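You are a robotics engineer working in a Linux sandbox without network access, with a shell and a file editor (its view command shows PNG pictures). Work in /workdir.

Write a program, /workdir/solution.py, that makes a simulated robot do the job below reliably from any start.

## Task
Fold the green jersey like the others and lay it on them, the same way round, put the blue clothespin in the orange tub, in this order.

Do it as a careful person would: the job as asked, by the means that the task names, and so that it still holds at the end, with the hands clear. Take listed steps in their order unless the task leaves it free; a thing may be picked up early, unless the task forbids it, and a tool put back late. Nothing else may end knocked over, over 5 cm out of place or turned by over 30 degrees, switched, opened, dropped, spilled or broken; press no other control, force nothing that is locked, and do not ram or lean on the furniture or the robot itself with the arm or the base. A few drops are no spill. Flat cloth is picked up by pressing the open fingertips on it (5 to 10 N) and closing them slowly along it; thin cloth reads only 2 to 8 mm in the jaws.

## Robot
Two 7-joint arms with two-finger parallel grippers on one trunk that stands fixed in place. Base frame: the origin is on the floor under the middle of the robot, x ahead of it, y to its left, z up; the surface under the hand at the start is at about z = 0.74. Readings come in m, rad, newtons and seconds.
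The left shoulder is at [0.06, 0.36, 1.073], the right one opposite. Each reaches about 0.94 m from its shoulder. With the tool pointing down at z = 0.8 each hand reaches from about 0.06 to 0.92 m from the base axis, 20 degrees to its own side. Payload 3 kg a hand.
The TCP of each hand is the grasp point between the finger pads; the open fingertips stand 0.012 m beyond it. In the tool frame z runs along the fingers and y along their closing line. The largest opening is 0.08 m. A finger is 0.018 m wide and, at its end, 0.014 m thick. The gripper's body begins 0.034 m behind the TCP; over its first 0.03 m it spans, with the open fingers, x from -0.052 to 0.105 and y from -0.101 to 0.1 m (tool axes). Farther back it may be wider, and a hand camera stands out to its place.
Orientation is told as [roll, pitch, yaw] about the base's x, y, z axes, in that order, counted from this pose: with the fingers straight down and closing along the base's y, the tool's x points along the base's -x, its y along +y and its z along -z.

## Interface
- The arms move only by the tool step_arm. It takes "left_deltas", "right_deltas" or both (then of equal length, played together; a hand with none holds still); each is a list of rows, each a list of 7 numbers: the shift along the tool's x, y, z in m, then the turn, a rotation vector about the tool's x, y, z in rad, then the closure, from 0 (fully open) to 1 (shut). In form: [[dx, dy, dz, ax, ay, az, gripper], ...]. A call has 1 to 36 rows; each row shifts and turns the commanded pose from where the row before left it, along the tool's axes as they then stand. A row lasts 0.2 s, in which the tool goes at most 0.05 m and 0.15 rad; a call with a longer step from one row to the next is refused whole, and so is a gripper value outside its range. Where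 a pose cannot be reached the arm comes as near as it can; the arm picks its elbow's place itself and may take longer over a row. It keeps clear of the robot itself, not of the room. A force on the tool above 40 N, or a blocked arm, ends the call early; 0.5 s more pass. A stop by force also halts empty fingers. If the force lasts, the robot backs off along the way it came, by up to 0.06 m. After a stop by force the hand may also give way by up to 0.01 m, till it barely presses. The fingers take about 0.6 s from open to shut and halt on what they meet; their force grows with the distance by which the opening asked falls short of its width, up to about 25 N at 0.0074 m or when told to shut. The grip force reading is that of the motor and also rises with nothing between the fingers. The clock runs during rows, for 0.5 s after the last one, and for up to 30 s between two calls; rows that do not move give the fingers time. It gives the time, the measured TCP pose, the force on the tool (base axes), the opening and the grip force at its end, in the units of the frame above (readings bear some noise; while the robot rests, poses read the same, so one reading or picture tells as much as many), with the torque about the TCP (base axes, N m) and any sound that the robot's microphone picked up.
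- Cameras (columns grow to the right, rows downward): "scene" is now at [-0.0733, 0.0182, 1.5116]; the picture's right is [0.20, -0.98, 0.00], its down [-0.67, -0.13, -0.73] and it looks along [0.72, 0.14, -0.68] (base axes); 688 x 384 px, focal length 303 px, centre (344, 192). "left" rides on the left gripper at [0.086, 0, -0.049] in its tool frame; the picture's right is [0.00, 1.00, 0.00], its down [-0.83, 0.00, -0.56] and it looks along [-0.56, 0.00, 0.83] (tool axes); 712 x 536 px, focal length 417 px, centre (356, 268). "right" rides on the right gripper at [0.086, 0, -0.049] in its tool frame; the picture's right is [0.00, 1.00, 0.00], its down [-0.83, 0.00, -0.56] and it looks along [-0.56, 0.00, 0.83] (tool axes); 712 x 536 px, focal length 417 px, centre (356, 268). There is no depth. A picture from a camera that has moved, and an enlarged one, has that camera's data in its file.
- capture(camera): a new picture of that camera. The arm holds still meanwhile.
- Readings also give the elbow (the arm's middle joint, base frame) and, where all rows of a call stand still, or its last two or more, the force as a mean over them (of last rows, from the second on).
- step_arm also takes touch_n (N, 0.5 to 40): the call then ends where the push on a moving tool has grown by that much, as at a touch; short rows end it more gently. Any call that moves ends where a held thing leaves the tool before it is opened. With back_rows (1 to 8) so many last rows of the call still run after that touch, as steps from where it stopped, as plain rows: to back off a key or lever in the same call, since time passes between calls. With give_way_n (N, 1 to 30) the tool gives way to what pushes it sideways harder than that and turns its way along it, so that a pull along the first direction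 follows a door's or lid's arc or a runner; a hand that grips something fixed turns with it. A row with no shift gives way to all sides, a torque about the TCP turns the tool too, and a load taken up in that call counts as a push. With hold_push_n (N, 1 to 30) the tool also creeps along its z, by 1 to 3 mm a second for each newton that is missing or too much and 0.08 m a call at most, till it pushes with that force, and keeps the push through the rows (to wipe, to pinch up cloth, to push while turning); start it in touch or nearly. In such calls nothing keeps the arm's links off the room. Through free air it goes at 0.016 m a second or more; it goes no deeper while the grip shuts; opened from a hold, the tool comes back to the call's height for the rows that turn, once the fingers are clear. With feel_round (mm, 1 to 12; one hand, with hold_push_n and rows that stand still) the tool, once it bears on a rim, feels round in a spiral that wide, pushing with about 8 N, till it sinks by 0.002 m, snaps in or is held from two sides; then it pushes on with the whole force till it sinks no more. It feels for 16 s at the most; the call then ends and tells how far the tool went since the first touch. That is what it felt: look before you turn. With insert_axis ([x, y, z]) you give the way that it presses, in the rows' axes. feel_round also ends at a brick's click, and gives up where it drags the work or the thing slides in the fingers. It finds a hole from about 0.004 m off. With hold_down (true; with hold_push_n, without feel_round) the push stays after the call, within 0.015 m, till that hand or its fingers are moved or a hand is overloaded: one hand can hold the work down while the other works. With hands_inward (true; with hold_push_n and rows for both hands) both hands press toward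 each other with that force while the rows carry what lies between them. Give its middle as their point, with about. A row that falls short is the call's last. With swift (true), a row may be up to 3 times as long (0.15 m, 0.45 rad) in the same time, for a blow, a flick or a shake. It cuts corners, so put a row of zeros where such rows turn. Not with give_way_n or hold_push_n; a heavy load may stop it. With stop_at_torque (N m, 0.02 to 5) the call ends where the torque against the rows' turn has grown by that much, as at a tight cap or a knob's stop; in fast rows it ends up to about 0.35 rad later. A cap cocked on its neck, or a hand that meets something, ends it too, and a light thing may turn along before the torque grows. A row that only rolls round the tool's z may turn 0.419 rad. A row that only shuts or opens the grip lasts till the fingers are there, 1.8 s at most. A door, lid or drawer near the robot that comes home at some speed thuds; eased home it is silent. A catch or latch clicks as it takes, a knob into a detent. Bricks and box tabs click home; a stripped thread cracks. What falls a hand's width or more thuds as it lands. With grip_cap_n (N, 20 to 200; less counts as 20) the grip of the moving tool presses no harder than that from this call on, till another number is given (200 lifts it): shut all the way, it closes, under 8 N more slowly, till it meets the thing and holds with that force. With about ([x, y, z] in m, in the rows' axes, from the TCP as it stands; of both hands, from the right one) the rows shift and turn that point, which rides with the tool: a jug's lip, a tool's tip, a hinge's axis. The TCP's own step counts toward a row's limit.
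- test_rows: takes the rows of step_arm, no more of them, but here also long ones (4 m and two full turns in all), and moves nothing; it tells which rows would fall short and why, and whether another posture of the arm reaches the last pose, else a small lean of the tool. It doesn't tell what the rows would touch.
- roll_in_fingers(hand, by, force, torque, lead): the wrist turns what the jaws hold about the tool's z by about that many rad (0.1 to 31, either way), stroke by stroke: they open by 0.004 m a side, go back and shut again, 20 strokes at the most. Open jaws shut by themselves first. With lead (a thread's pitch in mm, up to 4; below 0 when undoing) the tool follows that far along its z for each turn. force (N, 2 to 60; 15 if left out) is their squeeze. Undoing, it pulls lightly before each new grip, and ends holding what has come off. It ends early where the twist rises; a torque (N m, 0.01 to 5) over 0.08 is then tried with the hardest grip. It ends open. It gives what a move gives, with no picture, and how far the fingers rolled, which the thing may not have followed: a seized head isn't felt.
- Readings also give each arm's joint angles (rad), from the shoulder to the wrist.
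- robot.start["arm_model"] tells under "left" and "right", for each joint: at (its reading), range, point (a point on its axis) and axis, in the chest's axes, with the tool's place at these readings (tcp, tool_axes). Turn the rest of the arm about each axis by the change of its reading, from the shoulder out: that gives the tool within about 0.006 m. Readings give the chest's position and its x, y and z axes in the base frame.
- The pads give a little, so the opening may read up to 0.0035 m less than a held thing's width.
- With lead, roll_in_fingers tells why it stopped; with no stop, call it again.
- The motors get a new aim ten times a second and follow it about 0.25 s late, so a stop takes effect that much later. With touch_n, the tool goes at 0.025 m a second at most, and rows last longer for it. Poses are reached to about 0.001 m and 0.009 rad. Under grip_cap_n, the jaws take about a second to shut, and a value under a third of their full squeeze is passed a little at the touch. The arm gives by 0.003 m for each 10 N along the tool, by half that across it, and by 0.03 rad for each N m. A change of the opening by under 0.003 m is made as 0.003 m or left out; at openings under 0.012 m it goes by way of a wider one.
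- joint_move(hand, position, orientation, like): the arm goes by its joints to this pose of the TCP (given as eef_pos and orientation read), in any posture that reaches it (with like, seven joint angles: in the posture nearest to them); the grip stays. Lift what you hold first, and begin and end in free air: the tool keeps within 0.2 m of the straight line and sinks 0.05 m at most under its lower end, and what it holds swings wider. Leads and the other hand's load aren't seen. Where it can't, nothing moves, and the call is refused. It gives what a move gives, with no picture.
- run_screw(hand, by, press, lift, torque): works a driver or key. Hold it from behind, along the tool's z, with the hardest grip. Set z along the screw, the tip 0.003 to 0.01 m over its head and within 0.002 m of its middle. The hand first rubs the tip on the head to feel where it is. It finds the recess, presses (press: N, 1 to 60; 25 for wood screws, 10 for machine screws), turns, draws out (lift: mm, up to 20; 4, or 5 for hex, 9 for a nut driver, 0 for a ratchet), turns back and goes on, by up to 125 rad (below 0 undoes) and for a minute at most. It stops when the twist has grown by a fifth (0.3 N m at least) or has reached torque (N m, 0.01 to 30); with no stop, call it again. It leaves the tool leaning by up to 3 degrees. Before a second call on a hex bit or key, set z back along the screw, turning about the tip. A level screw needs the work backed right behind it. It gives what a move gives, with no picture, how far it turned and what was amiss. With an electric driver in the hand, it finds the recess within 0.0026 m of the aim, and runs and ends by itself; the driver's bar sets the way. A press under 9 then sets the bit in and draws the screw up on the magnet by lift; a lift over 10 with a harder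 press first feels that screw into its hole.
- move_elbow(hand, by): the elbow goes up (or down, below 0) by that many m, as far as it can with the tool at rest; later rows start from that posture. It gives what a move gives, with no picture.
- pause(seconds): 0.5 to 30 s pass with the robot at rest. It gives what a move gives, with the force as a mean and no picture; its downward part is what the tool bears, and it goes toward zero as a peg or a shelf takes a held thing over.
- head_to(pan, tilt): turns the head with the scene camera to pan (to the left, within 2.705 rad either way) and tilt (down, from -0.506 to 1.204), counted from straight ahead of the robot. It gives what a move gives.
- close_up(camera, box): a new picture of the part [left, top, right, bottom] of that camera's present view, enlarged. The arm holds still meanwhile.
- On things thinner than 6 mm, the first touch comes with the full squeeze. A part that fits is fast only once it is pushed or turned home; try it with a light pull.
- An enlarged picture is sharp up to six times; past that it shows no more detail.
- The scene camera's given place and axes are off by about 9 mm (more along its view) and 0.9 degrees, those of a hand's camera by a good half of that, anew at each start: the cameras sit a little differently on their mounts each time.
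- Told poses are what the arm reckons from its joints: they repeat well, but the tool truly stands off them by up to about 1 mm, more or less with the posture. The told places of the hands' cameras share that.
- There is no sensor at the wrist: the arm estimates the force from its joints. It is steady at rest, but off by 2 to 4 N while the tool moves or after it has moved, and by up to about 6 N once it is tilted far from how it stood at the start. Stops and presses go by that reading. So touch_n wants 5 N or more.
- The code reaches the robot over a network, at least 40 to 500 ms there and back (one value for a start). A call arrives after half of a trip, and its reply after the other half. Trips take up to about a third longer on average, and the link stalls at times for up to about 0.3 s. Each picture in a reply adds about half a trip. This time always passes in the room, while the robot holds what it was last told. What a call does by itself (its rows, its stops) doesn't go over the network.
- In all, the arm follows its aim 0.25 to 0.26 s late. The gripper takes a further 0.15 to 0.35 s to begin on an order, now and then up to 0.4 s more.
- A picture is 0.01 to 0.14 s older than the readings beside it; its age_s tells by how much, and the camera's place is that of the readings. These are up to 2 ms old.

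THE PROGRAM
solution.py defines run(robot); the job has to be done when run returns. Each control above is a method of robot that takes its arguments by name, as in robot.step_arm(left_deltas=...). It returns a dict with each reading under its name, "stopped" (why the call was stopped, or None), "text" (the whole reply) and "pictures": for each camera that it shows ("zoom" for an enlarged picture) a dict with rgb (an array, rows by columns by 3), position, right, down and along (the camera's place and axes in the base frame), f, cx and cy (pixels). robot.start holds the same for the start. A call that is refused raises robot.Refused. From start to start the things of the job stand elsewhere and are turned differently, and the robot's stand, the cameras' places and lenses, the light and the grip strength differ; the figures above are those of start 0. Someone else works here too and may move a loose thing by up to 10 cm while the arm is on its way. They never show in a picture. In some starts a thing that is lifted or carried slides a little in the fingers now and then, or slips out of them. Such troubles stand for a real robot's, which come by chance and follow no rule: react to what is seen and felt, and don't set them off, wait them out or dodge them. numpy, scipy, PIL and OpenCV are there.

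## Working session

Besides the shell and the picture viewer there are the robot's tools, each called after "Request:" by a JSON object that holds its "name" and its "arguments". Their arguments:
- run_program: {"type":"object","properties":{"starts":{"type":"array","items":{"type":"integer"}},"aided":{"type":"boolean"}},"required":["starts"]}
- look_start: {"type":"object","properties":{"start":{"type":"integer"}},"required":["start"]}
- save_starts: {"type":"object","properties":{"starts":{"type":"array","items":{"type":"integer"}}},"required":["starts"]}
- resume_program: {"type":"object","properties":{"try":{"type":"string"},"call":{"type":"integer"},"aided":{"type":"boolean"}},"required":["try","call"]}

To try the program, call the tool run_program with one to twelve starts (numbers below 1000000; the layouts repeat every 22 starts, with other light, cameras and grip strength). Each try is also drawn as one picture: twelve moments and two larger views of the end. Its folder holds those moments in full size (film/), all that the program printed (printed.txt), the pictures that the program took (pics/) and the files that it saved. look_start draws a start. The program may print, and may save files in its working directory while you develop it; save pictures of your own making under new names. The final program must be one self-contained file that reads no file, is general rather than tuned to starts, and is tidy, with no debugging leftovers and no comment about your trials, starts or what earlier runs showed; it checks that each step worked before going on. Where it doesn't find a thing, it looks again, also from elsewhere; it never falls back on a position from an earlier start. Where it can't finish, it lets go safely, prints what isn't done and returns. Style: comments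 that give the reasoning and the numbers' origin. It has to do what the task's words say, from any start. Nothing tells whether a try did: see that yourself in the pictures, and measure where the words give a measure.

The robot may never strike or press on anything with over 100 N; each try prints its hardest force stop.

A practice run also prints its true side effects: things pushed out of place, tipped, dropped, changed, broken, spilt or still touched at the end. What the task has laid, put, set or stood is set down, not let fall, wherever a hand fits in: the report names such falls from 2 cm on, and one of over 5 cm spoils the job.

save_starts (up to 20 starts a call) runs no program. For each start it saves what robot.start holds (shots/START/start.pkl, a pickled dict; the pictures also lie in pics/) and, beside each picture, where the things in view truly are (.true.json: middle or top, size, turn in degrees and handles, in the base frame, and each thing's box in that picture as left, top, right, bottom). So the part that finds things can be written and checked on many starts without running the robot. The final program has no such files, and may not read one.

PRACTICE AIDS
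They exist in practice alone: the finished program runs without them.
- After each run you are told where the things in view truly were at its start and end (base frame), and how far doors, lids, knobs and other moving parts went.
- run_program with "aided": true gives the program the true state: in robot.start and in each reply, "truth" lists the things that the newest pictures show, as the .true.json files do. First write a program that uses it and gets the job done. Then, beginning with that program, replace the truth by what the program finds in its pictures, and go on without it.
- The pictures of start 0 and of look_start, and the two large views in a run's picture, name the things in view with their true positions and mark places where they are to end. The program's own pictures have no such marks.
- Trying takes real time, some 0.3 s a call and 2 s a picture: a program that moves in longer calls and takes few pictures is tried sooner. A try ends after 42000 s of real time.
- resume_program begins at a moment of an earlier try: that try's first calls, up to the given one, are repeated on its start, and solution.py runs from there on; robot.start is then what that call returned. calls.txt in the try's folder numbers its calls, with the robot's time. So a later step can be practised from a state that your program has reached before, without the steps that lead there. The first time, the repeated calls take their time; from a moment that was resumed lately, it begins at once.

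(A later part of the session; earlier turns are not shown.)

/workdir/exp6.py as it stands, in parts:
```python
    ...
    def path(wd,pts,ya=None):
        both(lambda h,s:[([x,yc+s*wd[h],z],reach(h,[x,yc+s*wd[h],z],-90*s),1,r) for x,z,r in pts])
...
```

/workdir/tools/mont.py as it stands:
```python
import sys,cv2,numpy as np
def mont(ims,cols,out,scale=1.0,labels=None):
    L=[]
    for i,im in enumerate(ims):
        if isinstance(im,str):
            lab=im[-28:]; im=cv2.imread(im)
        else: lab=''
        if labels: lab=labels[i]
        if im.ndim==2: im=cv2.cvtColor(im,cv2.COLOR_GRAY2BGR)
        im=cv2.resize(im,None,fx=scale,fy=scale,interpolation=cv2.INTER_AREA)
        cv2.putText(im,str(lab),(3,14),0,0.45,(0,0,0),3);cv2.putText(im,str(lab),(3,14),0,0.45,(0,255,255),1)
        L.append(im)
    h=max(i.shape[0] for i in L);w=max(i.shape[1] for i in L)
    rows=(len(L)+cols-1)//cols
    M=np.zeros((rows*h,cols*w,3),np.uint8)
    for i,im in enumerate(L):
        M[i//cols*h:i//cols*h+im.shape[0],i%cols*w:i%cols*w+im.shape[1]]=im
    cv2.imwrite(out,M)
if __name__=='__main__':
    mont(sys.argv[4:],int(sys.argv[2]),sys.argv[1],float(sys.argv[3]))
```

Request:
{"name": "run_program", "arguments": {"starts": [44,46,48,49,50,51,52,55,58,61,64,65], "aided": true}}

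```text
start 44: the program ran to its end; ended at 66 s after 43 calls; force stops 0; side effects: pin tub was pushed out of place; picture: runs/009_start44/film.png
truly, at the start (base frame, m): green soccer jersey middle [0.737, 0.064, 0.766], its own corners (two of the hem, then the upper outer ends) [[0.693, 0.024, 0.746], [0.702, 0.076, 0.742], [0.757, 0.036, 0.741], [0.686, 0.201, 0.747]], the middle of its top edge [0.761, 0.114, 0.742], 20% lying open; blue clothespin middle [0.827, 0.355, 0.748], turned -49.0 degrees; pin tub top [0.6, 0.336, 0.744], turned -81.0 degrees; orange tub middle [0.6, 0.336, 0.76], turned -81.0 degrees; yellow clothespin middle [0.623, 0.339, 0.752], turned -85.0 degrees
truly, at the end (base frame, m): green soccer jersey middle [0.737, 0.064, 0.766], its own corners (two of the hem, then the upper outer ends) [[0.693, 0.024, 0.746], [0.702, 0.076, 0.742], [0.757, 0.036, 0.741], [0.686, 0.201, 0.747]], the middle of its top edge [0.761, 0.114, 0.742], 20% lying open; blue clothespin middle [0.827, 0.355, 0.748], turned -49.0 degrees; pin tub top [0.594, 0.534, 0.744], turned -81.0 degrees; orange tub middle [0.594, 0.534, 0.76], turned -81.0 degrees; yellow clothespin middle [0.618, 0.538, 0.752], turned -85.0 degrees
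Not done: make room; fold the jersey and lay it on the pile; put the tub back; put the clothespin in the tub (the blue clothespin was not seen clearly).

start 46: the program crashed; ended at 212 s after 97 calls; force stops 0; side effects: pin tub was pushed out of place; picture: runs/009_start46/film.png
truly, at the start (base frame, m): green soccer jersey middle [0.737, -0.136, 0.766], its own corners (two of the hem, then the upper outer ends) [[0.693, -0.176, 0.746], [0.702, -0.124, 0.742], [0.757, -0.164, 0.741], [0.686, 0.001, 0.747]], the middle of its top edge [0.761, -0.086, 0.742], 20% lying open; blue clothespin middle [0.818, 0.231, 0.748], turned -79.0 degrees; pin tub top [0.678, 0.254, 0.744], turned -80.0 degrees; orange tub middle [0.678, 0.254, 0.76], turned -80.0 degrees; yellow clothespin middle [0.7, 0.258, 0.752], turned -84.0 degrees
truly, at the end (base frame, m): green soccer jersey middle [0.629, 0.012, 0.747], its own corners (two of the hem, then the upper outer ends) [[0.655, -0.241, 0.757], [0.584, -0.24, 0.766], [0.622, 0.137, 0.765], [0.576, 0.14, 0.752]], the middle of its top edge [0.628, 0.23, 0.742], 51% lying open; blue clothespin middle [0.83, 0.371, 0.748], turned -91.0 degrees; pin tub top [0.601, 0.402, 0.744], turned -80.0 degrees; yellow clothespin middle [0.627, 0.406, 0.752], turned -85.0 degrees; orange tub middle [0.601, 0.402, 0.76], turned -80.0 degrees
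ck (most recent call last):
  File "solution.py", line 1291, in _fold
    bundle = self.fold_in_half()
  File "solution.py", line 1062, in fold_in_half
    holds, poses = self.take_shoulders(strip, uv)
                   ~~~~~~~~~~~~~~~~~~~^^^^^^^^^^^
  File "solution.py", line 1057, in take_shoulders
    self.arms.pinch({hand: (spots[hand], poses[hand]) for hand in HANDS}, thick=0.001)
    ~~~~~~~~~~~~~~~^^^^^^^^^^^^^^^^^^^^^^^^^^^^^^^^^^^^^^^^^^^^^^^^^^^^^^^^^^^^^^^^^^^
  File "solution.py", line 285, in pinch
    self.move(ways)
    ~~~~~~~~~^^^^^^
  File "solution.py", line 269, in move
    raise Setback(f'the {hand} hand fell short of its aim')
<run_path>.Setback: the left hand fell short of its aim

During handling of the above exception, another exception occurred:

Traceback (most recent call last):
  File "solution.py", line 1178, in run
    step()
    ~~~~^^
  File "solution.py", line 1297, in _fold
    self.let_go(); self.arms.rest()
    ~~~~~~~~~~~^^
  File "solution.py", line 785, in let_go
    self.arms.move({hand: [To([x, y, z + 0.01]), To([x, y, min(z + 0.01, 0.88)],
    ~~~~~~~~~~~~~~^^^^^^^^^^^^^^^^^^^^^^^^^^^^^^^^^^^^^^^^^^^^^^^^^^^^^^^^^^^^^^
  File "solution.py", line 264, in move
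    raise Setback(f'the {hand} hand lost what it held')
<run_path>.Setback: the left hand lost what it held

During handling of the above exception, another exception occurred:

Traceback (most recent call last):
  File "solution.py", line 1246, in run
    try: _run(spy)
         ~~~~^^^^^
  File "solution.py", line 1181, in run
    job.let_go()
    ~~~~~~~~~~^^
  File "solution.py", line 785, in let_go
    self.arms.move({hand: [To([x, y, z + 0.01]), To([x, y, min(z + 0.01, 0.88)],
    ~~~~~~~~~~~~~~^^^^^^^^^^^^^^^^^^^^^^^^^^^^^^^^^^^^^^^^^^^^^^^^^^^^^^^^^^^^^^
  File "solution.py", line 264, in move
    raise Setback(f'the {hand} hand lost what it held')
<run_path>.Setback: the right hand lost what it held

start 48: the program ran to its end; ended at 291 s after 119 calls; force stops 0; side effects: none; picture: runs/009_start48/film.png
truly, at the start (base frame, m): green soccer jersey middle [0.737, -0.036, 0.766], its own corners (two of the hem, then the upper outer ends) [[0.693, -0.076, 0.746], [0.702, -0.024, 0.742], [0.757, -0.064, 0.741], [0.686, 0.101, 0.747]], the middle of its top edge [0.761, 0.014, 0.742], 20% lying open; blue clothespin middle [0.843, 0.287, 0.748], turned -110.0 degrees; pin tub top [0.668, 0.29, 0.744], turned -75.0 degrees; orange tub middle [0.668, 0.29, 0.76], turned -75.0 degrees; yellow clothespin middle [0.69, 0.296, 0.752], turned -79.0 degrees; folded red soccer jersey middle [0.761, -0.366, 0.771], turned -84.0 degrees
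truly, at the end (base frame, m): green soccer jersey middle [0.637, 0.035, 0.754], its own corners (two of the hem, then the upper outer ends) [[0.699, -0.102, 0.755], [0.649, -0.063, 0.754], [0.535, 0.02, 0.751], [0.7, 0.018, 0.757]], the middle of its top edge [0.649, -0.076, 0.753], 26% lying open; blue clothespin middle [0.65, 0.271, 0.752], turned 104.0 degrees; pin tub top [0.661, 0.288, 0.744], turned -75.0 degrees; orange tub middle [0.661, 0.288, 0.76], turned -75.0 degrees

start 49: the program ran to its end; ended at 270 s after 140 calls; force stops 0; side effects: none; picture: runs/009_start49/film.png
truly, at the start (base frame, m): green soccer jersey middle [0.737, -0.136, 0.766], its own corners (two of the hem, then the upper outer ends) [[0.693, -0.176, 0.746], [0.702, -0.124, 0.742], [0.757, -0.164, 0.741], [0.686, 0.001, 0.747]], the middle of its top edge [0.761, -0.086, 0.742], 20% lying open; blue clothespin middle [0.736, 0.189, 0.748], turned -74.0 degrees; pin tub top [0.627, 0.229, 0.744], turned -83.0 degrees; yellow clothespin middle [0.65, 0.231, 0.752], turned -87.0 degrees; orange tub middle [0.627, 0.229, 0.76], turned -83.0 degrees; folded red soccer jersey middle [0.715, -0.478, 0.771], turned -60.0 degrees; folded blue soccer jersey middle [0.727, -0.479, 0.75], turned -63.0 degrees
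truly, at the end (base frame, m): green soccer jersey middle [0.694, -0.483, 0.766], its own corners (two of the hem, then the upper outer ends) [[0.758, -0.378, 0.759], [0.788, -0.434, 0.773], [0.721, -0.589, 0.787], [0.732, -0.484, 0.789]], the middle of its top edge [0.791, -0.424, 0.777], 25% lying open; blue clothespin middle [0.607, 0.235, 0.752], turned -84.0 degrees; pin tub top [0.62, 0.225, 0.744], turned -84.0 degrees

start 50: the program ran to its end; ended at 63 s after 40 calls; force stops 0; side effects: pin tub was pushed out of place; picture: runs/009_start50/film.png
truly, at the start (base frame, m): green soccer jersey middle [0.737, -0.236, 0.766], its own corners (two of the hem, then the upper outer ends) [[0.693, -0.276, 0.746], [0.702, -0.224, 0.742], [0.757, -0.264, 0.741], [0.686, -0.099, 0.747]], the middle of its top edge [0.761, -0.186, 0.742], 20% lying open; blue clothespin middle [0.803, 0.177, 0.748], turned -107.0 degrees; pin tub top [0.603, 0.146, 0.744], turned -65.0 degrees; yellow clothespin middle [0.624, 0.155, 0.752], turned -69.0 degrees; orange tub middle [0.603, 0.146, 0.76], turned -65.0 degrees; folded red soccer jersey middle [0.726, -0.519, 0.771], turned -100.0 degrees; folded blue soccer jersey middle [0.734, -0.535, 0.75], turned -103.0 degrees
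truly, at the end (base frame, m): green soccer jersey middle [0.737, -0.236, 0.766], its own corners (two of the hem, then the upper outer ends) [[0.693, -0.276, 0.746], [0.702, -0.224, 0.742], [0.757, -0.264, 0.741], [0.686, -0.099, 0.747]], the middle of its top edge [0.761, -0.186, 0.742], 20% lying open; blue clothespin middle [0.803, 0.177, 0.748], turned -107.0 degrees; pin tub top [0.6, 0.323, 0.744], turned -65.0 degrees; orange tub middle [0.6, 0.323, 0.76], turned -65.0 degrees; yellow clothespin middle [0.621, 0.333, 0.752], turned -69.0 degrees
Not done: make room; fold the jersey and lay it on the pile; put the tub back; put the clothespin in the tub (the blue clothespin was not seen clearly).

start 51: the program ran to its end; ended at 67 s after 52 calls; force stops 0; side effects: pin tub was pushed out of place; picture: runs/009_start51/film.png
truly, at the start (base frame, m): green soccer jersey middle [0.737, -0.136, 0.766], its own corners (two of the hem, then the upper outer ends) [[0.693, -0.176, 0.746], [0.702, -0.124, 0.742], [0.757, -0.164, 0.741], [0.686, 0.001, 0.747]], the middle of its top edge [0.761, -0.086, 0.742], 20% lying open; blue clothespin middle [0.747, 0.258, 0.748], turned -59.0 degrees; pin tub top [0.608, 0.244, 0.744], turned -117.0 degrees; orange tub middle [0.608, 0.244, 0.76], turned -117.0 degrees; yellow clothespin middle [0.629, 0.233, 0.752], turned -121.0 degrees
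truly, at the end (base frame, m): green soccer jersey middle [0.737, -0.136, 0.766], its own corners (two of the hem, then the upper outer ends) [[0.693, -0.176, 0.746], [0.702, -0.124, 0.742], [0.757, -0.164, 0.741], [0.686, 0.001, 0.747]], the middle of its top edge [0.761, -0.086, 0.742], 20% lying open; blue clothespin middle [0.781, 0.35, 0.748], turned -60.0 degrees; pin tub top [0.606, 0.414, 0.744], turned -117.0 degrees; orange tub middle [0.606, 0.414, 0.76], turned -117.0 degrees; yellow clothespin middle [0.627, 0.403, 0.752], turned -121.0 degrees; folded red soccer jersey middle [0.692, -0.508, 0.771], turned -77.0 degrees
Not done: make room; fold the jersey and lay it on the pile; put the tub back; put the clothespin in the tub (the blue clothespin was not seen clearly).

start 52: the program ran to its end; ended at 73 s after 52 calls; force stops 0; side effects: pin tub was pushed out of place; picture: runs/009_start52/film.png
truly, at the start (base frame, m): green soccer jersey middle [0.737, -0.236, 0.766], its own corners (two of the hem, then the upper outer ends) [[0.693, -0.276, 0.746], [0.702, -0.224, 0.742], [0.757, -0.264, 0.741], [0.686, -0.099, 0.747]], the middle of its top edge [0.761, -0.186, 0.742], 20% lying open; blue clothespin middle [0.744, 0.025, 0.748], turned -84.0 degrees; pin tub top [0.683, 0.16, 0.744], turned -59.0 degrees; orange tub middle [0.683, 0.16, 0.76], turned -59.0 degrees; yellow clothespin middle [0.702, 0.171, 0.752], turned -63.0 degrees
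truly, at the end (base frame, m): green soccer jersey middle [0.737, -0.236, 0.766], its own corners (two of the hem, then the upper outer ends) [[0.693, -0.276, 0.746], [0.702, -0.224, 0.742], [0.757, -0.264, 0.741], [0.686, -0.099, 0.747]], the middle of its top edge [0.761, -0.186, 0.742], 20% lying open; blue clothespin middle [0.788, 0.326, 0.748], turned -90.0 degrees; pin tub top [0.618, 0.322, 0.744], turned -59.0 degrees; orange tub middle [0.618, 0.322, 0.76], turned -59.0 degrees; yellow clothespin middle [0.646, 0.327, 0.752], turned -69.0 degrees
Not done: make room; fold the jersey and lay it on the pile; put the tub back; put the clothespin in the tub (the blue clothespin was not seen clearly).

start 55: the program ran to its end; ended at 75 s after 43 calls; force stops 0; side effects: pin tub was pushed out of place; picture: runs/009_start55/film.png
truly, at the start (base frame, m): green soccer jersey middle [0.737, -0.036, 0.766], its own corners (two of the hem, then the upper outer ends) [[0.693, -0.076, 0.746], [0.702, -0.024, 0.742], [0.757, -0.064, 0.741], [0.686, 0.101, 0.747]], the middle of its top edge [0.761, 0.014, 0.742], 20% lying open; blue clothespin middle [0.819, 0.251, 0.748], turned -72.0 degrees; pin tub top [0.677, 0.35, 0.744], turned -62.0 degrees; orange tub middle [0.677, 0.35, 0.76], turned -62.0 degrees; yellow clothespin middle [0.697, 0.361, 0.752], turned -66.0 degrees
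truly, at the end (base frame, m): green soccer jersey middle [0.737, -0.036, 0.766], its own corners (two of the hem, then the upper outer ends) [[0.693, -0.076, 0.746], [0.702, -0.024, 0.742], [0.757, -0.064, 0.741], [0.686, 0.101, 0.747]], the middle of its top edge [0.761, 0.014, 0.742], 20% lying open; blue clothespin middle [0.819, 0.251, 0.748], turned -72.0 degrees; pin tub top [0.61, 0.451, 0.744], turned -62.0 degrees; orange tub middle [0.61, 0.451, 0.76], turned -62.0 degrees; yellow clothespin middle [0.635, 0.464, 0.752], turned -67.0 degrees
Not done: make room; fold the jersey and lay it on the pile; put the tub back; put the clothespin in the tub (the blue clothespin was not seen clearly).

start 58: the program ran to its end; ended at 107 s after 66 calls; force stops 1, the hardest at 46 N; side effects: none; picture: runs/009_start58/film.png
truly, at the start (base frame, m): green soccer jersey middle [0.787, -0.186, 0.766], its own corners (two of the hem, then the upper outer ends) [[0.743, -0.226, 0.746], [0.752, -0.174, 0.742], [0.807, -0.214, 0.741], [0.736, -0.049, 0.747]], the middle of its top edge [0.811, -0.136, 0.742], 20% lying open; blue clothespin middle [0.828, 0.182, 0.748], turned -117.0 degrees; pin tub top [0.688, 0.09, 0.744], turned -125.0 degrees; orange tub middle [0.688, 0.09, 0.76], turned -125.0 degrees; yellow clothespin middle [0.706, 0.077, 0.752], turned -129.0 degrees
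truly, at the end (base frame, m): green soccer jersey middle [0.787, -0.186, 0.766], its own corners (two of the hem, then the upper outer ends) [[0.743, -0.226, 0.746], [0.752, -0.174, 0.742], [0.807, -0.214, 0.741], [0.736, -0.049, 0.747]], the middle of its top edge [0.811, -0.136, 0.742], 20% lying open; blue clothespin middle [0.689, 0.109, 0.752], turned -126.0 degrees; pin tub top [0.688, 0.089, 0.744], turned -126.0 degrees

start 61: the program crashed; ended at 174 s after 82 calls; force stops 0; side effects: pin tub was pushed out of place; picture: runs/009_start61/film.png
truly, at the start (base frame, m): green soccer jersey middle [0.737, -0.036, 0.766], its own corners (two of the hem, then the upper outer ends) [[0.693, -0.076, 0.746], [0.702, -0.024, 0.742], [0.757, -0.064, 0.741], [0.686, 0.101, 0.747]], the middle of its top edge [0.761, 0.014, 0.742], 20% lying open; blue clothespin middle [0.729, 0.319, 0.748], turned -85.0 degrees; pin tub top [0.607, 0.344, 0.744], turned -116.0 degrees; orange tub middle [0.607, 0.344, 0.76], turned -116.0 degrees; yellow clothespin middle [0.627, 0.334, 0.752], turned -120.0 degrees
truly, at the end (base frame, m): green soccer jersey middle [0.625, 0.074, 0.747], its own corners (two of the hem, then the upper outer ends) [[0.674, -0.177, 0.758], [0.581, -0.184, 0.753], [0.628, 0.184, 0.76], [0.574, 0.183, 0.759]], the middle of its top edge [0.615, 0.294, 0.742], 51% lying open; blue clothespin middle [0.742, 0.453, 0.748], turned -90.0 degrees; pin tub top [0.605, 0.476, 0.744], turned -116.0 degrees; yellow clothespin middle [0.628, 0.465, 0.752], turned -120.0 degrees; orange tub middle [0.605, 0.476, 0.76], turned -116.0 degrees
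ck (most recent call last):
  File "solution.py", line 1291, in _fold
    bundle = self.fold_in_half()
  File "solution.py", line 1062, in fold_in_half
    holds, poses = self.take_shoulders(strip, uv)
                   ~~~~~~~~~~~~~~~~~~~^^^^^^^^^^^
  File "solution.py", line 1057, in take_shoulders
    self.arms.pinch({hand: (spots[hand], poses[hand]) for hand in HANDS}, thick=0.001)
    ~~~~~~~~~~~~~~~^^^^^^^^^^^^^^^^^^^^^^^^^^^^^^^^^^^^^^^^^^^^^^^^^^^^^^^^^^^^^^^^^^^
  File "solution.py", line 285, in pinch
    self.move(ways)
    ~~~~~~~~~^^^^^^
  File "solution.py", line 269, in move
    raise Setback(f'the {hand} hand fell short of its aim')
<run_path>.Setback: the left hand fell short of its aim

During handling of the above exception, another exception occurred:

Traceback (most recent call last):
  File "solution.py", line 1178, in run
    step()
    ~~~~^^
  File "solution.py", line 1297, in _fold
    self.let_go(); self.arms.rest()
    ~~~~~~~~~~~^^
  File "solution.py", line 785, in let_go
    self.arms.move({hand: [To([x, y, z + 0.01]), To([x, y, min(z + 0.01, 0.88)],
    ~~~~~~~~~~~~~~^^^^^^^^^^^^^^^^^^^^^^^^^^^^^^^^^^^^^^^^^^^^^^^^^^^^^^^^^^^^^^
  File "solution.py", line 264, in move
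    raise Setback(f'the {hand} hand lost what it held')
<run_path>.Setback: the left hand lost what it held

During handling of the above exception, another exception occurred:

Traceback (most recent call last):
  File "solution.py", line 1246, in run
    try: _run(spy)
         ~~~~^^^^^
  File "solution.py", line 1181, in run
    job.let_go()
    ~~~~~~~~~~^^
  File "solution.py", line 785, in let_go
    self.arms.move({hand: [To([x, y, z + 0.01]), To([x, y, min(z + 0.01, 0.88)],
    ~~~~~~~~~~~~~~^^^^^^^^^^^^^^^^^^^^^^^^^^^^^^^^^^^^^^^^^^^^^^^^^^^^^^^^^^^^^^
  File "solution.py", line 264, in move
    raise Setback(f'the {hand} hand lost what it held')
<run_path>.Setback: the right hand lost what it held

start 64: the program ran to its end; ended at 64 s after 43 calls; force stops 0; side effects: pin tub was pushed out of place; picture: runs/009_start64/film.png
truly, at the start (base frame, m): green soccer jersey middle [0.787, -0.286, 0.766], its own corners (two of the hem, then the upper outer ends) [[0.743, -0.326, 0.746], [0.752, -0.274, 0.742], [0.807, -0.314, 0.741], [0.736, -0.149, 0.747]], the middle of its top edge [0.811, -0.236, 0.742], 20% lying open; blue clothespin middle [0.799, 0.132, 0.748], turned -46.0 degrees; pin tub top [0.674, 0.028, 0.744], turned -70.0 degrees; orange tub middle [0.674, 0.028, 0.76], turned -70.0 degrees; yellow clothespin middle [0.696, 0.035, 0.752], turned -74.0 degrees
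truly, at the end (base frame, m): green soccer jersey middle [0.787, -0.286, 0.766], its own corners (two of the hem, then the upper outer ends) [[0.743, -0.326, 0.746], [0.752, -0.274, 0.742], [0.807, -0.314, 0.741], [0.736, -0.149, 0.747]], the middle of its top edge [0.811, -0.236, 0.742], 20% lying open; blue clothespin middle [0.799, 0.132, 0.748], turned -46.0 degrees; pin tub top [0.655, 0.287, 0.744], turned -70.0 degrees; orange tub middle [0.655, 0.287, 0.76], turned -70.0 degrees
Not done: make room; fold the jersey and lay it on the pile; put the tub back; put the clothespin in the tub (the blue clothespin was not seen clearly).

start 65: the program ran to its end; ended at 322 s after 150 calls; force stops 0; side effects: none; picture: runs/009_start65/film.png
truly, at the start (base frame, m): green soccer jersey middle [0.737, -0.136, 0.766], its own corners (two of the hem, then the upper outer ends) [[0.693, -0.176, 0.746], [0.702, -0.124, 0.742], [0.757, -0.164, 0.741], [0.686, 0.001, 0.747]], the middle of its top edge [0.761, -0.086, 0.742], 20% lying open; blue clothespin middle [0.696, 0.268, 0.748], turned -74.0 degrees; pin tub top [0.598, 0.12, 0.744], turned -97.0 degrees; orange tub middle [0.598, 0.12, 0.76], turned -97.0 degrees; yellow clothespin middle [0.621, 0.117, 0.752], turned -101.0 degrees; folded red soccer jersey middle [0.766, -0.489, 0.771], turned -87.0 degrees; folded blue soccer jersey middle [0.776, -0.494, 0.75], turned -90.0 degrees
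truly, at the end (base frame, m): green soccer jersey middle [0.626, -0.056, 0.754], its own corners (two of the hem, then the upper outer ends) [[0.674, -0.272, 0.758], [0.579, -0.289, 0.754], [0.643, -0.001, 0.798], [0.561, 0.024, 0.788]], the middle of its top edge [0.616, 0.051, 0.741], 39% lying open; blue clothespin middle [0.593, 0.122, 0.753], turned -98.0 degrees; pin tub top [0.599, 0.112, 0.746], turned -98.0 degrees
```

```bash
cd /workdir; for s in 44 50 51 52 55 64; do echo == $s; grep -B14 "SETBACK" runs/009_start$s/log.txt | grep -v "^#.*capture" | cut -c1-170 | tail -9; done; echo; sed -n '/PLAN/,$p' runs/009_start58/log.txt | head -12 | cut -c1-400
```

```text
== 44
#36 overview/scene close_up scene real 2 t None
   find_thing F(0.821,0.353 137.3 0.021x0.071)
#37 inspect/look   real 8 t 56.6 | l n8 [0.7845, 0.3857, 0.8994] F[-1.2, 2.0, -0.8] gap 0.0785
   find_thing None
#39 views/rest   real 10 t 59.9 | l n9 [0.5498, 0.4, 1.1691] F[-0.4, 1.1, 1.1] gap 0.0785 | r n9 [0.5503, -0.3996, 1.1689] F[0.1, 1.3, 1.7] gap 0.0799
#40 views/overview head_to  real 4 t 61.0
#41 overview/scene close_up scene real 2 t None
   find_thing F(0.821,0.353 137.3 0.021x0.071)
SETBACK the blue clothespin was not seen clearly
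== 50
#32 inspect/look   real 10 t 48.9 | l n10 [0.8094, 0.1294, 0.8989] F[0.2, 0.5, 0.6] gap 0.0799
   find_thing None
#34 views/rest   real 12 t 52.7 | l n11 [0.5504, 0.3994, 1.1714] F[0.4, -1.1, -0.8] gap 0.0799 | r n11 [0.5499, -0.3996, 1.1706] F[-0.3, 0.3, 0.1] gap 0.0799
#35 views/overview head_to  real 3 t 53.8
#36 overview/scene close_up scene real 2 t None
   find_thing F(0.824,0.173 73.3 0.020x0.071)
#37 inspect/look   real 11 t 57.3 | l n10 [0.8103, 0.1282, 0.9009] F[-0.7, -0.8, 0.2] gap 0.0799
   find_thing F(0.799,0.163 73.3 0.015x0.052)
SETBACK the blue clothespin was not seen clearly
== 51
#44 inspect/look   real 4 t 54.7 | l n1 [0.764, 0.3851, 0.9002] F[-1.8, -1.3, -0.7] gap 0.0799
   find_thing None
#46 views/rest   real 10 t 57.2 | l n9 [0.5503, 0.4, 1.1703] F[-0.9, -0.9, -2.1] gap 0.0799 | r n9 [0.55, -0.4001, 1.1696] F[-0.2, 0.4, -0.6] gap 0.0799
#47 views/overview head_to  real 5 t 58.3
#48 overview/scene close_up scene real 2 t None
   find_thing F(0.766,0.351 123.7 0.019x0.072)
#49 inspect/look   real 11 t 61.3 | l n7 [0.7398, 0.3913, 0.9015] F[-1.5, -1.5, -1.3] gap 0.0799
   find_thing F(0.785,0.344 122.0 0.016x0.054)
SETBACK the blue clothespin was not seen clearly
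== 52
#45 overview/scene close_up scene real 1 t None
   find_thing F(0.788,0.319 90.0 0.020x0.070)
#46 inspect/look   real 11 t 65.0 | l n11 [0.7885, 0.3654, 0.9012] F[-2.0, -0.1, -1.2] gap 0.0801
   find_thing None
#48 views/rest   real 12 t 68.1 | l n12 [0.5493, 0.3994, 1.1686] F[-2.7, 1.4, 0.4] gap 0.0801 | r n12 [0.5504, -0.3995, 1.1697] F[1.1, 0.1, 1.0] gap 0.0801
#49 views/overview head_to  real 5 t 69.1
#50 overview/scene close_up scene real 2 t None
   find_thing F(0.788,0.319 90.0 0.020x0.070)
SETBACK the blue clothespin was not seen clearly
== 55
#36 overview/scene close_up scene real 2 t None
   find_thing F(0.810,0.259 108.4 0.020x0.067)
#37 inspect/look   real 14 t 63.9 | l n9 [0.794, 0.3053, 0.8987] F[-1.0, 0.6, 1.1] gap 0.0799
   find_thing None
#39 views/rest   real 14 t 68.1 | l n10 [0.5521, 0.4006, 1.1705] F[-1.6, 0.8, 1.4] gap 0.0799 | r n10 [0.5496, -0.4004, 1.1705] F[-1.4, -0.2, 1.9] gap 0.0799
#40 views/overview head_to  real 5 t 69.4
#41 overview/scene close_up scene real 3 t None
   find_thing F(0.810,0.259 108.4 0.020x0.067)
SETBACK the blue clothespin was not seen clearly
== 64
#36 overview/scene close_up scene real 2 t None
   find_thing F(0.795,0.132 132.9 0.022x0.072)
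#37 inspect/look   real 9 t 55.4 | l n9 [0.7623, 0.1654, 0.9017] F[0.2, 0.7, 2.3] gap 0.0798
   find_thing None
#39 views/rest   real 10 t 58.3 | l n10 [0.5488, 0.4001, 1.1685] F[0.9, 0.2, 0.4] gap 0.0798 | r n10 [0.551, -0.3998, 1.1694] F[0.4, 0.5, -1.2] gap 0.08
#40 views/overview head_to  real 5 t 59.5
#41 overview/scene close_up scene real 2 t None
   find_thing F(0.795,0.132 132.9 0.022x0.072)
SETBACK the blue clothespin was not seen clearly

PLAN ('one', 0.085, 0.08) hem -0.24 front 0.556 ends [-0.815, 0.429] pile F(0.780,-0.594 -8.0 0.205x0.228)
#38 take_tip/look   real 10 t 58.3 | r n9 [0.7417, -0.0999, 0.9786] F[0.0, -0.5, 0.1] gap 0.0799
#39 take_tip/look capture right real 2 t None
   J {'own_corners': [[0.743, -0.226, 0.746], [0.752, -0.174, 0.742], [0.807, -0.214, 0.741], [0.736, -0.049, 0.747]], 'neck': [0.811, -0.136, 0.742], 'top_z': 0.82, 'lies_open': 0.2}
#40 take_tip/look   real 15 t 62.3 | l n10 [0.7001, 0.0217, 0.9913] F[-9.7, 31.4, 12.5] gap 0.0799 !! None ['left hand out of reach, approached as far as the arm can: row 10 (row 10: the arm would meet the other arm; short by 0.012 m and 0.035 rad)']
#41 take_tip/look capture left real 4 t None
   J {'own_corners': [[0.743, -0.226, 0.746], [0.752, -0.174, 0.742], [0.807, -0.214, 0.741], [0.736, -0.049, 0.747]], 'neck': [0.811, -0.136, 0.742], 'top_z': 0.82, 'lies_open': 0.2}
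#42 take_tip/pinch   real 6 t 64.0 | l n12 [0.7011, 0.0195, 0.9908] F[0.1, 9.5, 2.4] gap 0.0795 !! stopped in row 2 (left hand): the force on the tool passed its limit at 46 N (the readings are from after the stop) (hand on the other arm); the commanded pose is now the measured one ['left hand out of reach, approached as far as the arm can: row 1 (row 1: the arm would meet the other arm; short by 
SETBACK the move was stopped: stopped in row 2 (left hand): the force on the tool passed its limit at 46 N (the readings are from after the stop) (hand on the other arm); the commanded pose is now the measured one
#43 let_go/release   real 6 t 65.6 | l n3 [0.7014, 0.0197, 1.0501] F[-0.8, 2.0, -1.9] gap 0.0449 | r n3 [0.7481, -0.1222, 1.0308] F[-0.2, -3.9, 1.4] gap 0.0449 !! None ['stops so far: 1, the hardest at 46 N']
#44 _fold/rest   real 10 t 68.3 | l n10 [0.5501, 0.399, 1.1708] F[0.4, -1.0, -0.2] gap 0.0799 | r n10 [0.5489, -0.399, 1.1691] F[-0.3, -0.2, -0.7] gap 0.0799 !! None ['stops so far: 1, the hardest at 46 N']
#45 inspect/look   real 9 t 70.3 | l n7 [0.617, 0.333, 0.9399] F[0.2, -0.5, 0.8] gap 0.0799 !! None ['stops so far: 1, the hardest at 46 N']
```

```bash
cd /workdir; for s in 46 61 48 49 65; do echo == $s; sed -n '/PLAN/,/return_tub/p' runs/009_start$s/log.txt | grep -v "capture\|close_up\|head_to\|^   J\|^  File\|^    " | grep "!!\|^[A-Z ]" | cut -c1-520 | head -32; done
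```

```text
== 46
PLAN ('one', 0.085, 0.0) hem -0.24 front 0.518 ends [-0.786, 0.486] pile F(0.779,-0.424 -21.7 0.196x0.220)
   lowest [0.64, -0.007, 0.953] true [0.638, -0.003, 0.95]
   lowest [0.64, -0.011, 0.953] true [0.642, -0.007, 0.949]
   match (F(0.328,-0.182 44.2), np.float64(0.9763779527559056))
   match (F(0.696,-0.252 89.2), np.float64(0.9881422924901185))
   match (F(0.780,-0.235 89.4), np.float64(0.8648648648648649))
   strip (F(0.636,-0.244 90.6), [[-0.095, 0.087], [-0.097, 0.095], [-0.091, 0.101]], np.float64(0.491))
#95 take_shoulders/pinch   real 7 t 209.1 | l n16 [0.7144, 0.2112, 0.8113] F[-0.8, -1.9, -1.1] gap 0.0398 | r n16 [0.5381, 0.1069, 0.8547] F[0.5, -0.3, 2.8] gap 0.04 !! None ['right hand out of reach, approached as far as the arm can: row 7 (row 7: the arm would meet the other arm; short by 0.032 m and 0.0 rad)']
SETBACK the left hand fell short of its aim
SETBACK the left hand lost what it held
#97 _run_code/let_go   real 5 t 212.1 | r n7 [0.5584, 0.1063, 0.8587] F[-0.1, 0.5, 0.1] gap 0.0 !! None ['right hand out of reach, approached as far as the arm can: row 1 (row 1: the arm would meet the other arm; short by 0.01 m and 0.0 rad)']
SETBACK the right hand lost what it held
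Traceback (most recent call last):
During handling of the above exception, another exception occurred:
Traceback (most recent call last):
During handling of the above exception, another exception occurred:
Traceback (most recent call last):
== 61
PLAN ('two', 0.085, 0) hem -0.17 front 0.51 ends [-0.685, 0.576] pile F(0.756,-0.336 -28.6 0.199x0.226)
   lowest [0.656, -0.013, 0.954] true [0.664, -0.003, 0.953]
   lowest [0.659, -0.008, 0.951] true [0.659, 0.003, 0.953]
   match (F(0.329,-0.122 44.4), np.float64(1.0))
   match (F(0.684,-0.185 90.8), np.float64(0.9795918367346939))
   match (F(0.766,-0.168 86.5), np.float64(0.9479553903345725))
   strip (F(0.624,-0.180 90.0), [[-0.103, 0.105], [-0.096, 0.093], [-0.092, 0.091]], np.float64(0.482))
#80 take_shoulders/pinch   real 8 t 171.1 | l n17 [0.6989, 0.2705, 0.8106] F[1.4, 2.6, -0.7] gap 0.0397 | r n17 [0.5341, 0.1689, 0.8488] F[-1.6, -2.3, 1.6] gap 0.0401 !! None ['right hand out of reach, approached as far as the arm can: row 8 (row 8: the arm would meet the other arm; short by 0.023 m and 0.0 rad)']
SETBACK the left hand fell short of its aim
SETBACK the left hand lost what it held
#82 _run_code/let_go   real 6 t 173.9 | r n7 [0.5908, 0.1693, 0.86] F[0.3, -0.9, 0.0] gap 0.0 !! None ['right hand out of reach, approached as far as the arm can: row 3 (row 3: the arm would meet the other arm; short by 0.0 m and 0.07 rad)']
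SETBACK the right hand lost what it held
Traceback (most recent call last):
During handling of the above exception, another exception occurred:
Traceback (most recent call last):
During handling of the above exception, another exception occurred:
Traceback (most recent call last):
== 48
PLAN ('two', 0.06, 0) hem -0.229 front 0.505 ends [-0.673, 0.587] pile F(0.757,-0.367 6.0 0.204x0.229)
   lowest [0.676, -0.016, 0.955] true [0.667, -0.013, 0.954]
   lowest [0.681, -0.02, 0.957] true [0.674, -0.018, 0.954]
   match (F(0.325,-0.138 38.8), np.float64(0.9763779527559056))
   match (F(0.685,-0.234 90.6), np.float64(0.928))
   match (F(0.729,-0.214 84.6), np.float64(0.9126984126984127))
SOFT the first side fold is crooked
   strip (F(0.617,-0.228 89.4), [[-0.095, 0.095], [-0.101, 0.101], [-0.103, 0.107]], np.float64(0.494))
   hem_under_hands 0.132
   hem expected 0.118
   squared F(0.625,0.013 -89.4 0.207x0.245)
SETBACK the cloth could not be pinched up
   find_thing F(0.588,0.421 105.5 0.099x0.117)
== 49
PLAN ('one', 0.06, 0.08) hem -0.24 front 0.503 ends [-0.774, 0.476] pile F(0.709,-0.484 30.2 0.205x0.231)
   lowest [0.66, 0.003, 0.956] true [0.678, 0.016, 0.958]
   lowest [0.669, -0.003, 0.955] true [0.676, 0.008, 0.957]
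   match (F(0.342,-0.185 43.0), np.float64(1.0))
   match (F(0.688,-0.257 92.0), np.float64(0.9628252788104089))
   match (F(0.758,-0.230 89.5), np.float64(0.7755905511811023))
   strip (F(0.617,-0.246 90.3), [[-0.105, 0.107], [-0.102, 0.102], [-0.101, 0.105]], np.float64(0.494))
   hem_under_hands 0.144
   hem expected 0.136
   squared F(0.621,0.019 -93.4 0.207x0.236)
   squared F(0.710,-0.483 29.9 0.205x0.231)
   find_pile F(0.710,-0.483 29.9 0.205x0.231)
   squared F(0.696,-0.494 39.3 0.172x0.211)
LAID [0.003, -0.017] 9.41 [0.172, 0.211] [0.205, 0.231]
   find_thing F(0.585,0.408 96.9 0.103x0.127)
== 65
PLAN ('two', 0.1, 0) hem -0.24 front 0.509 ends [-0.789, 0.465] pile F(0.764,-0.500 1.5 0.198x0.224)
   lowest [0.652, -0.022, 0.946] true [0.65, -0.013, 0.951]
   lowest [0.656, -0.023, 0.944] true [0.652, -0.015, 0.95]
   match (F(0.348,-0.181 43.8), np.float64(1.0))
   match (F(0.681,-0.264 91.5), np.float64(0.9549180327868853))
   match (F(0.769,-0.233 89.1), np.float64(0.7992277992277992))
   strip (F(0.623,-0.250 90.9), [[-0.1, 0.104], [-0.095, 0.093], [-0.092, 0.092]], np.float64(0.498))
#103 pinch/release   real 83 t 226.6 | r n3 [0.5409, 0.2217, 0.787] F[-0.4, 2.5, -0.1] gap 0.03 !! None ['right hand out of reach, approached as far as the arm can: row 3 (row 3: the arm would meet the other arm; short by 0.032 m and 0.0 rad)']
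SETBACK the right hand fell short of its aim
#105 _fold/let_go   real 38 t 229.5 | l n1 [0.6925, 0.2137, 0.7577] F[0.6, 0.1, 1.2] gap 0.0032 !! stopped in row 1 (left hand): the force on the tool changed by as much as was asked; the commanded pose now lies on the row's line, as far along as the tool got ["stopped in row 1 (left hand): the force on the tool changed by as much as was asked; the commanded pose now lies on the row's line, as far along as the tool got"]
   find_thing F(0.590,0.414 81.9 0.100x0.119)
```

```bash
cd /workdir; ls runs/009_start49/*.png | xargs -n1 basename | tr '\n' ' '; python3 - <<'E'
import sys,glob; sys.path.insert(0,'tools')
import mont,cv2,numpy as np
ims=[];L=[]
for s in (46,61,48,49,65):
    fs=[f for f in sorted(glob.glob(f'runs/009_start{s}/top*.png')) if 'take_tip' not in f]
    for i in range(6):
        ims.append(cv2.imread(fs[i])[20:240] if i<len(fs) else np.zeros((220,300,3),np.uint8)); L.append(f'{s} '+(fs[i].split('top')[-1][3:-4] if i<len(fs) else ''))
mont.mont(ims,6,'view/m.png',1.0,L)
E
```

```text
film.png top01_take_tip.png top02_take_tip.png top03_spread.png top04_flat_jersey.png top05_fold_near_side.png top06_strip.png top07_bundle.png top08_check_on_pile.png 
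```

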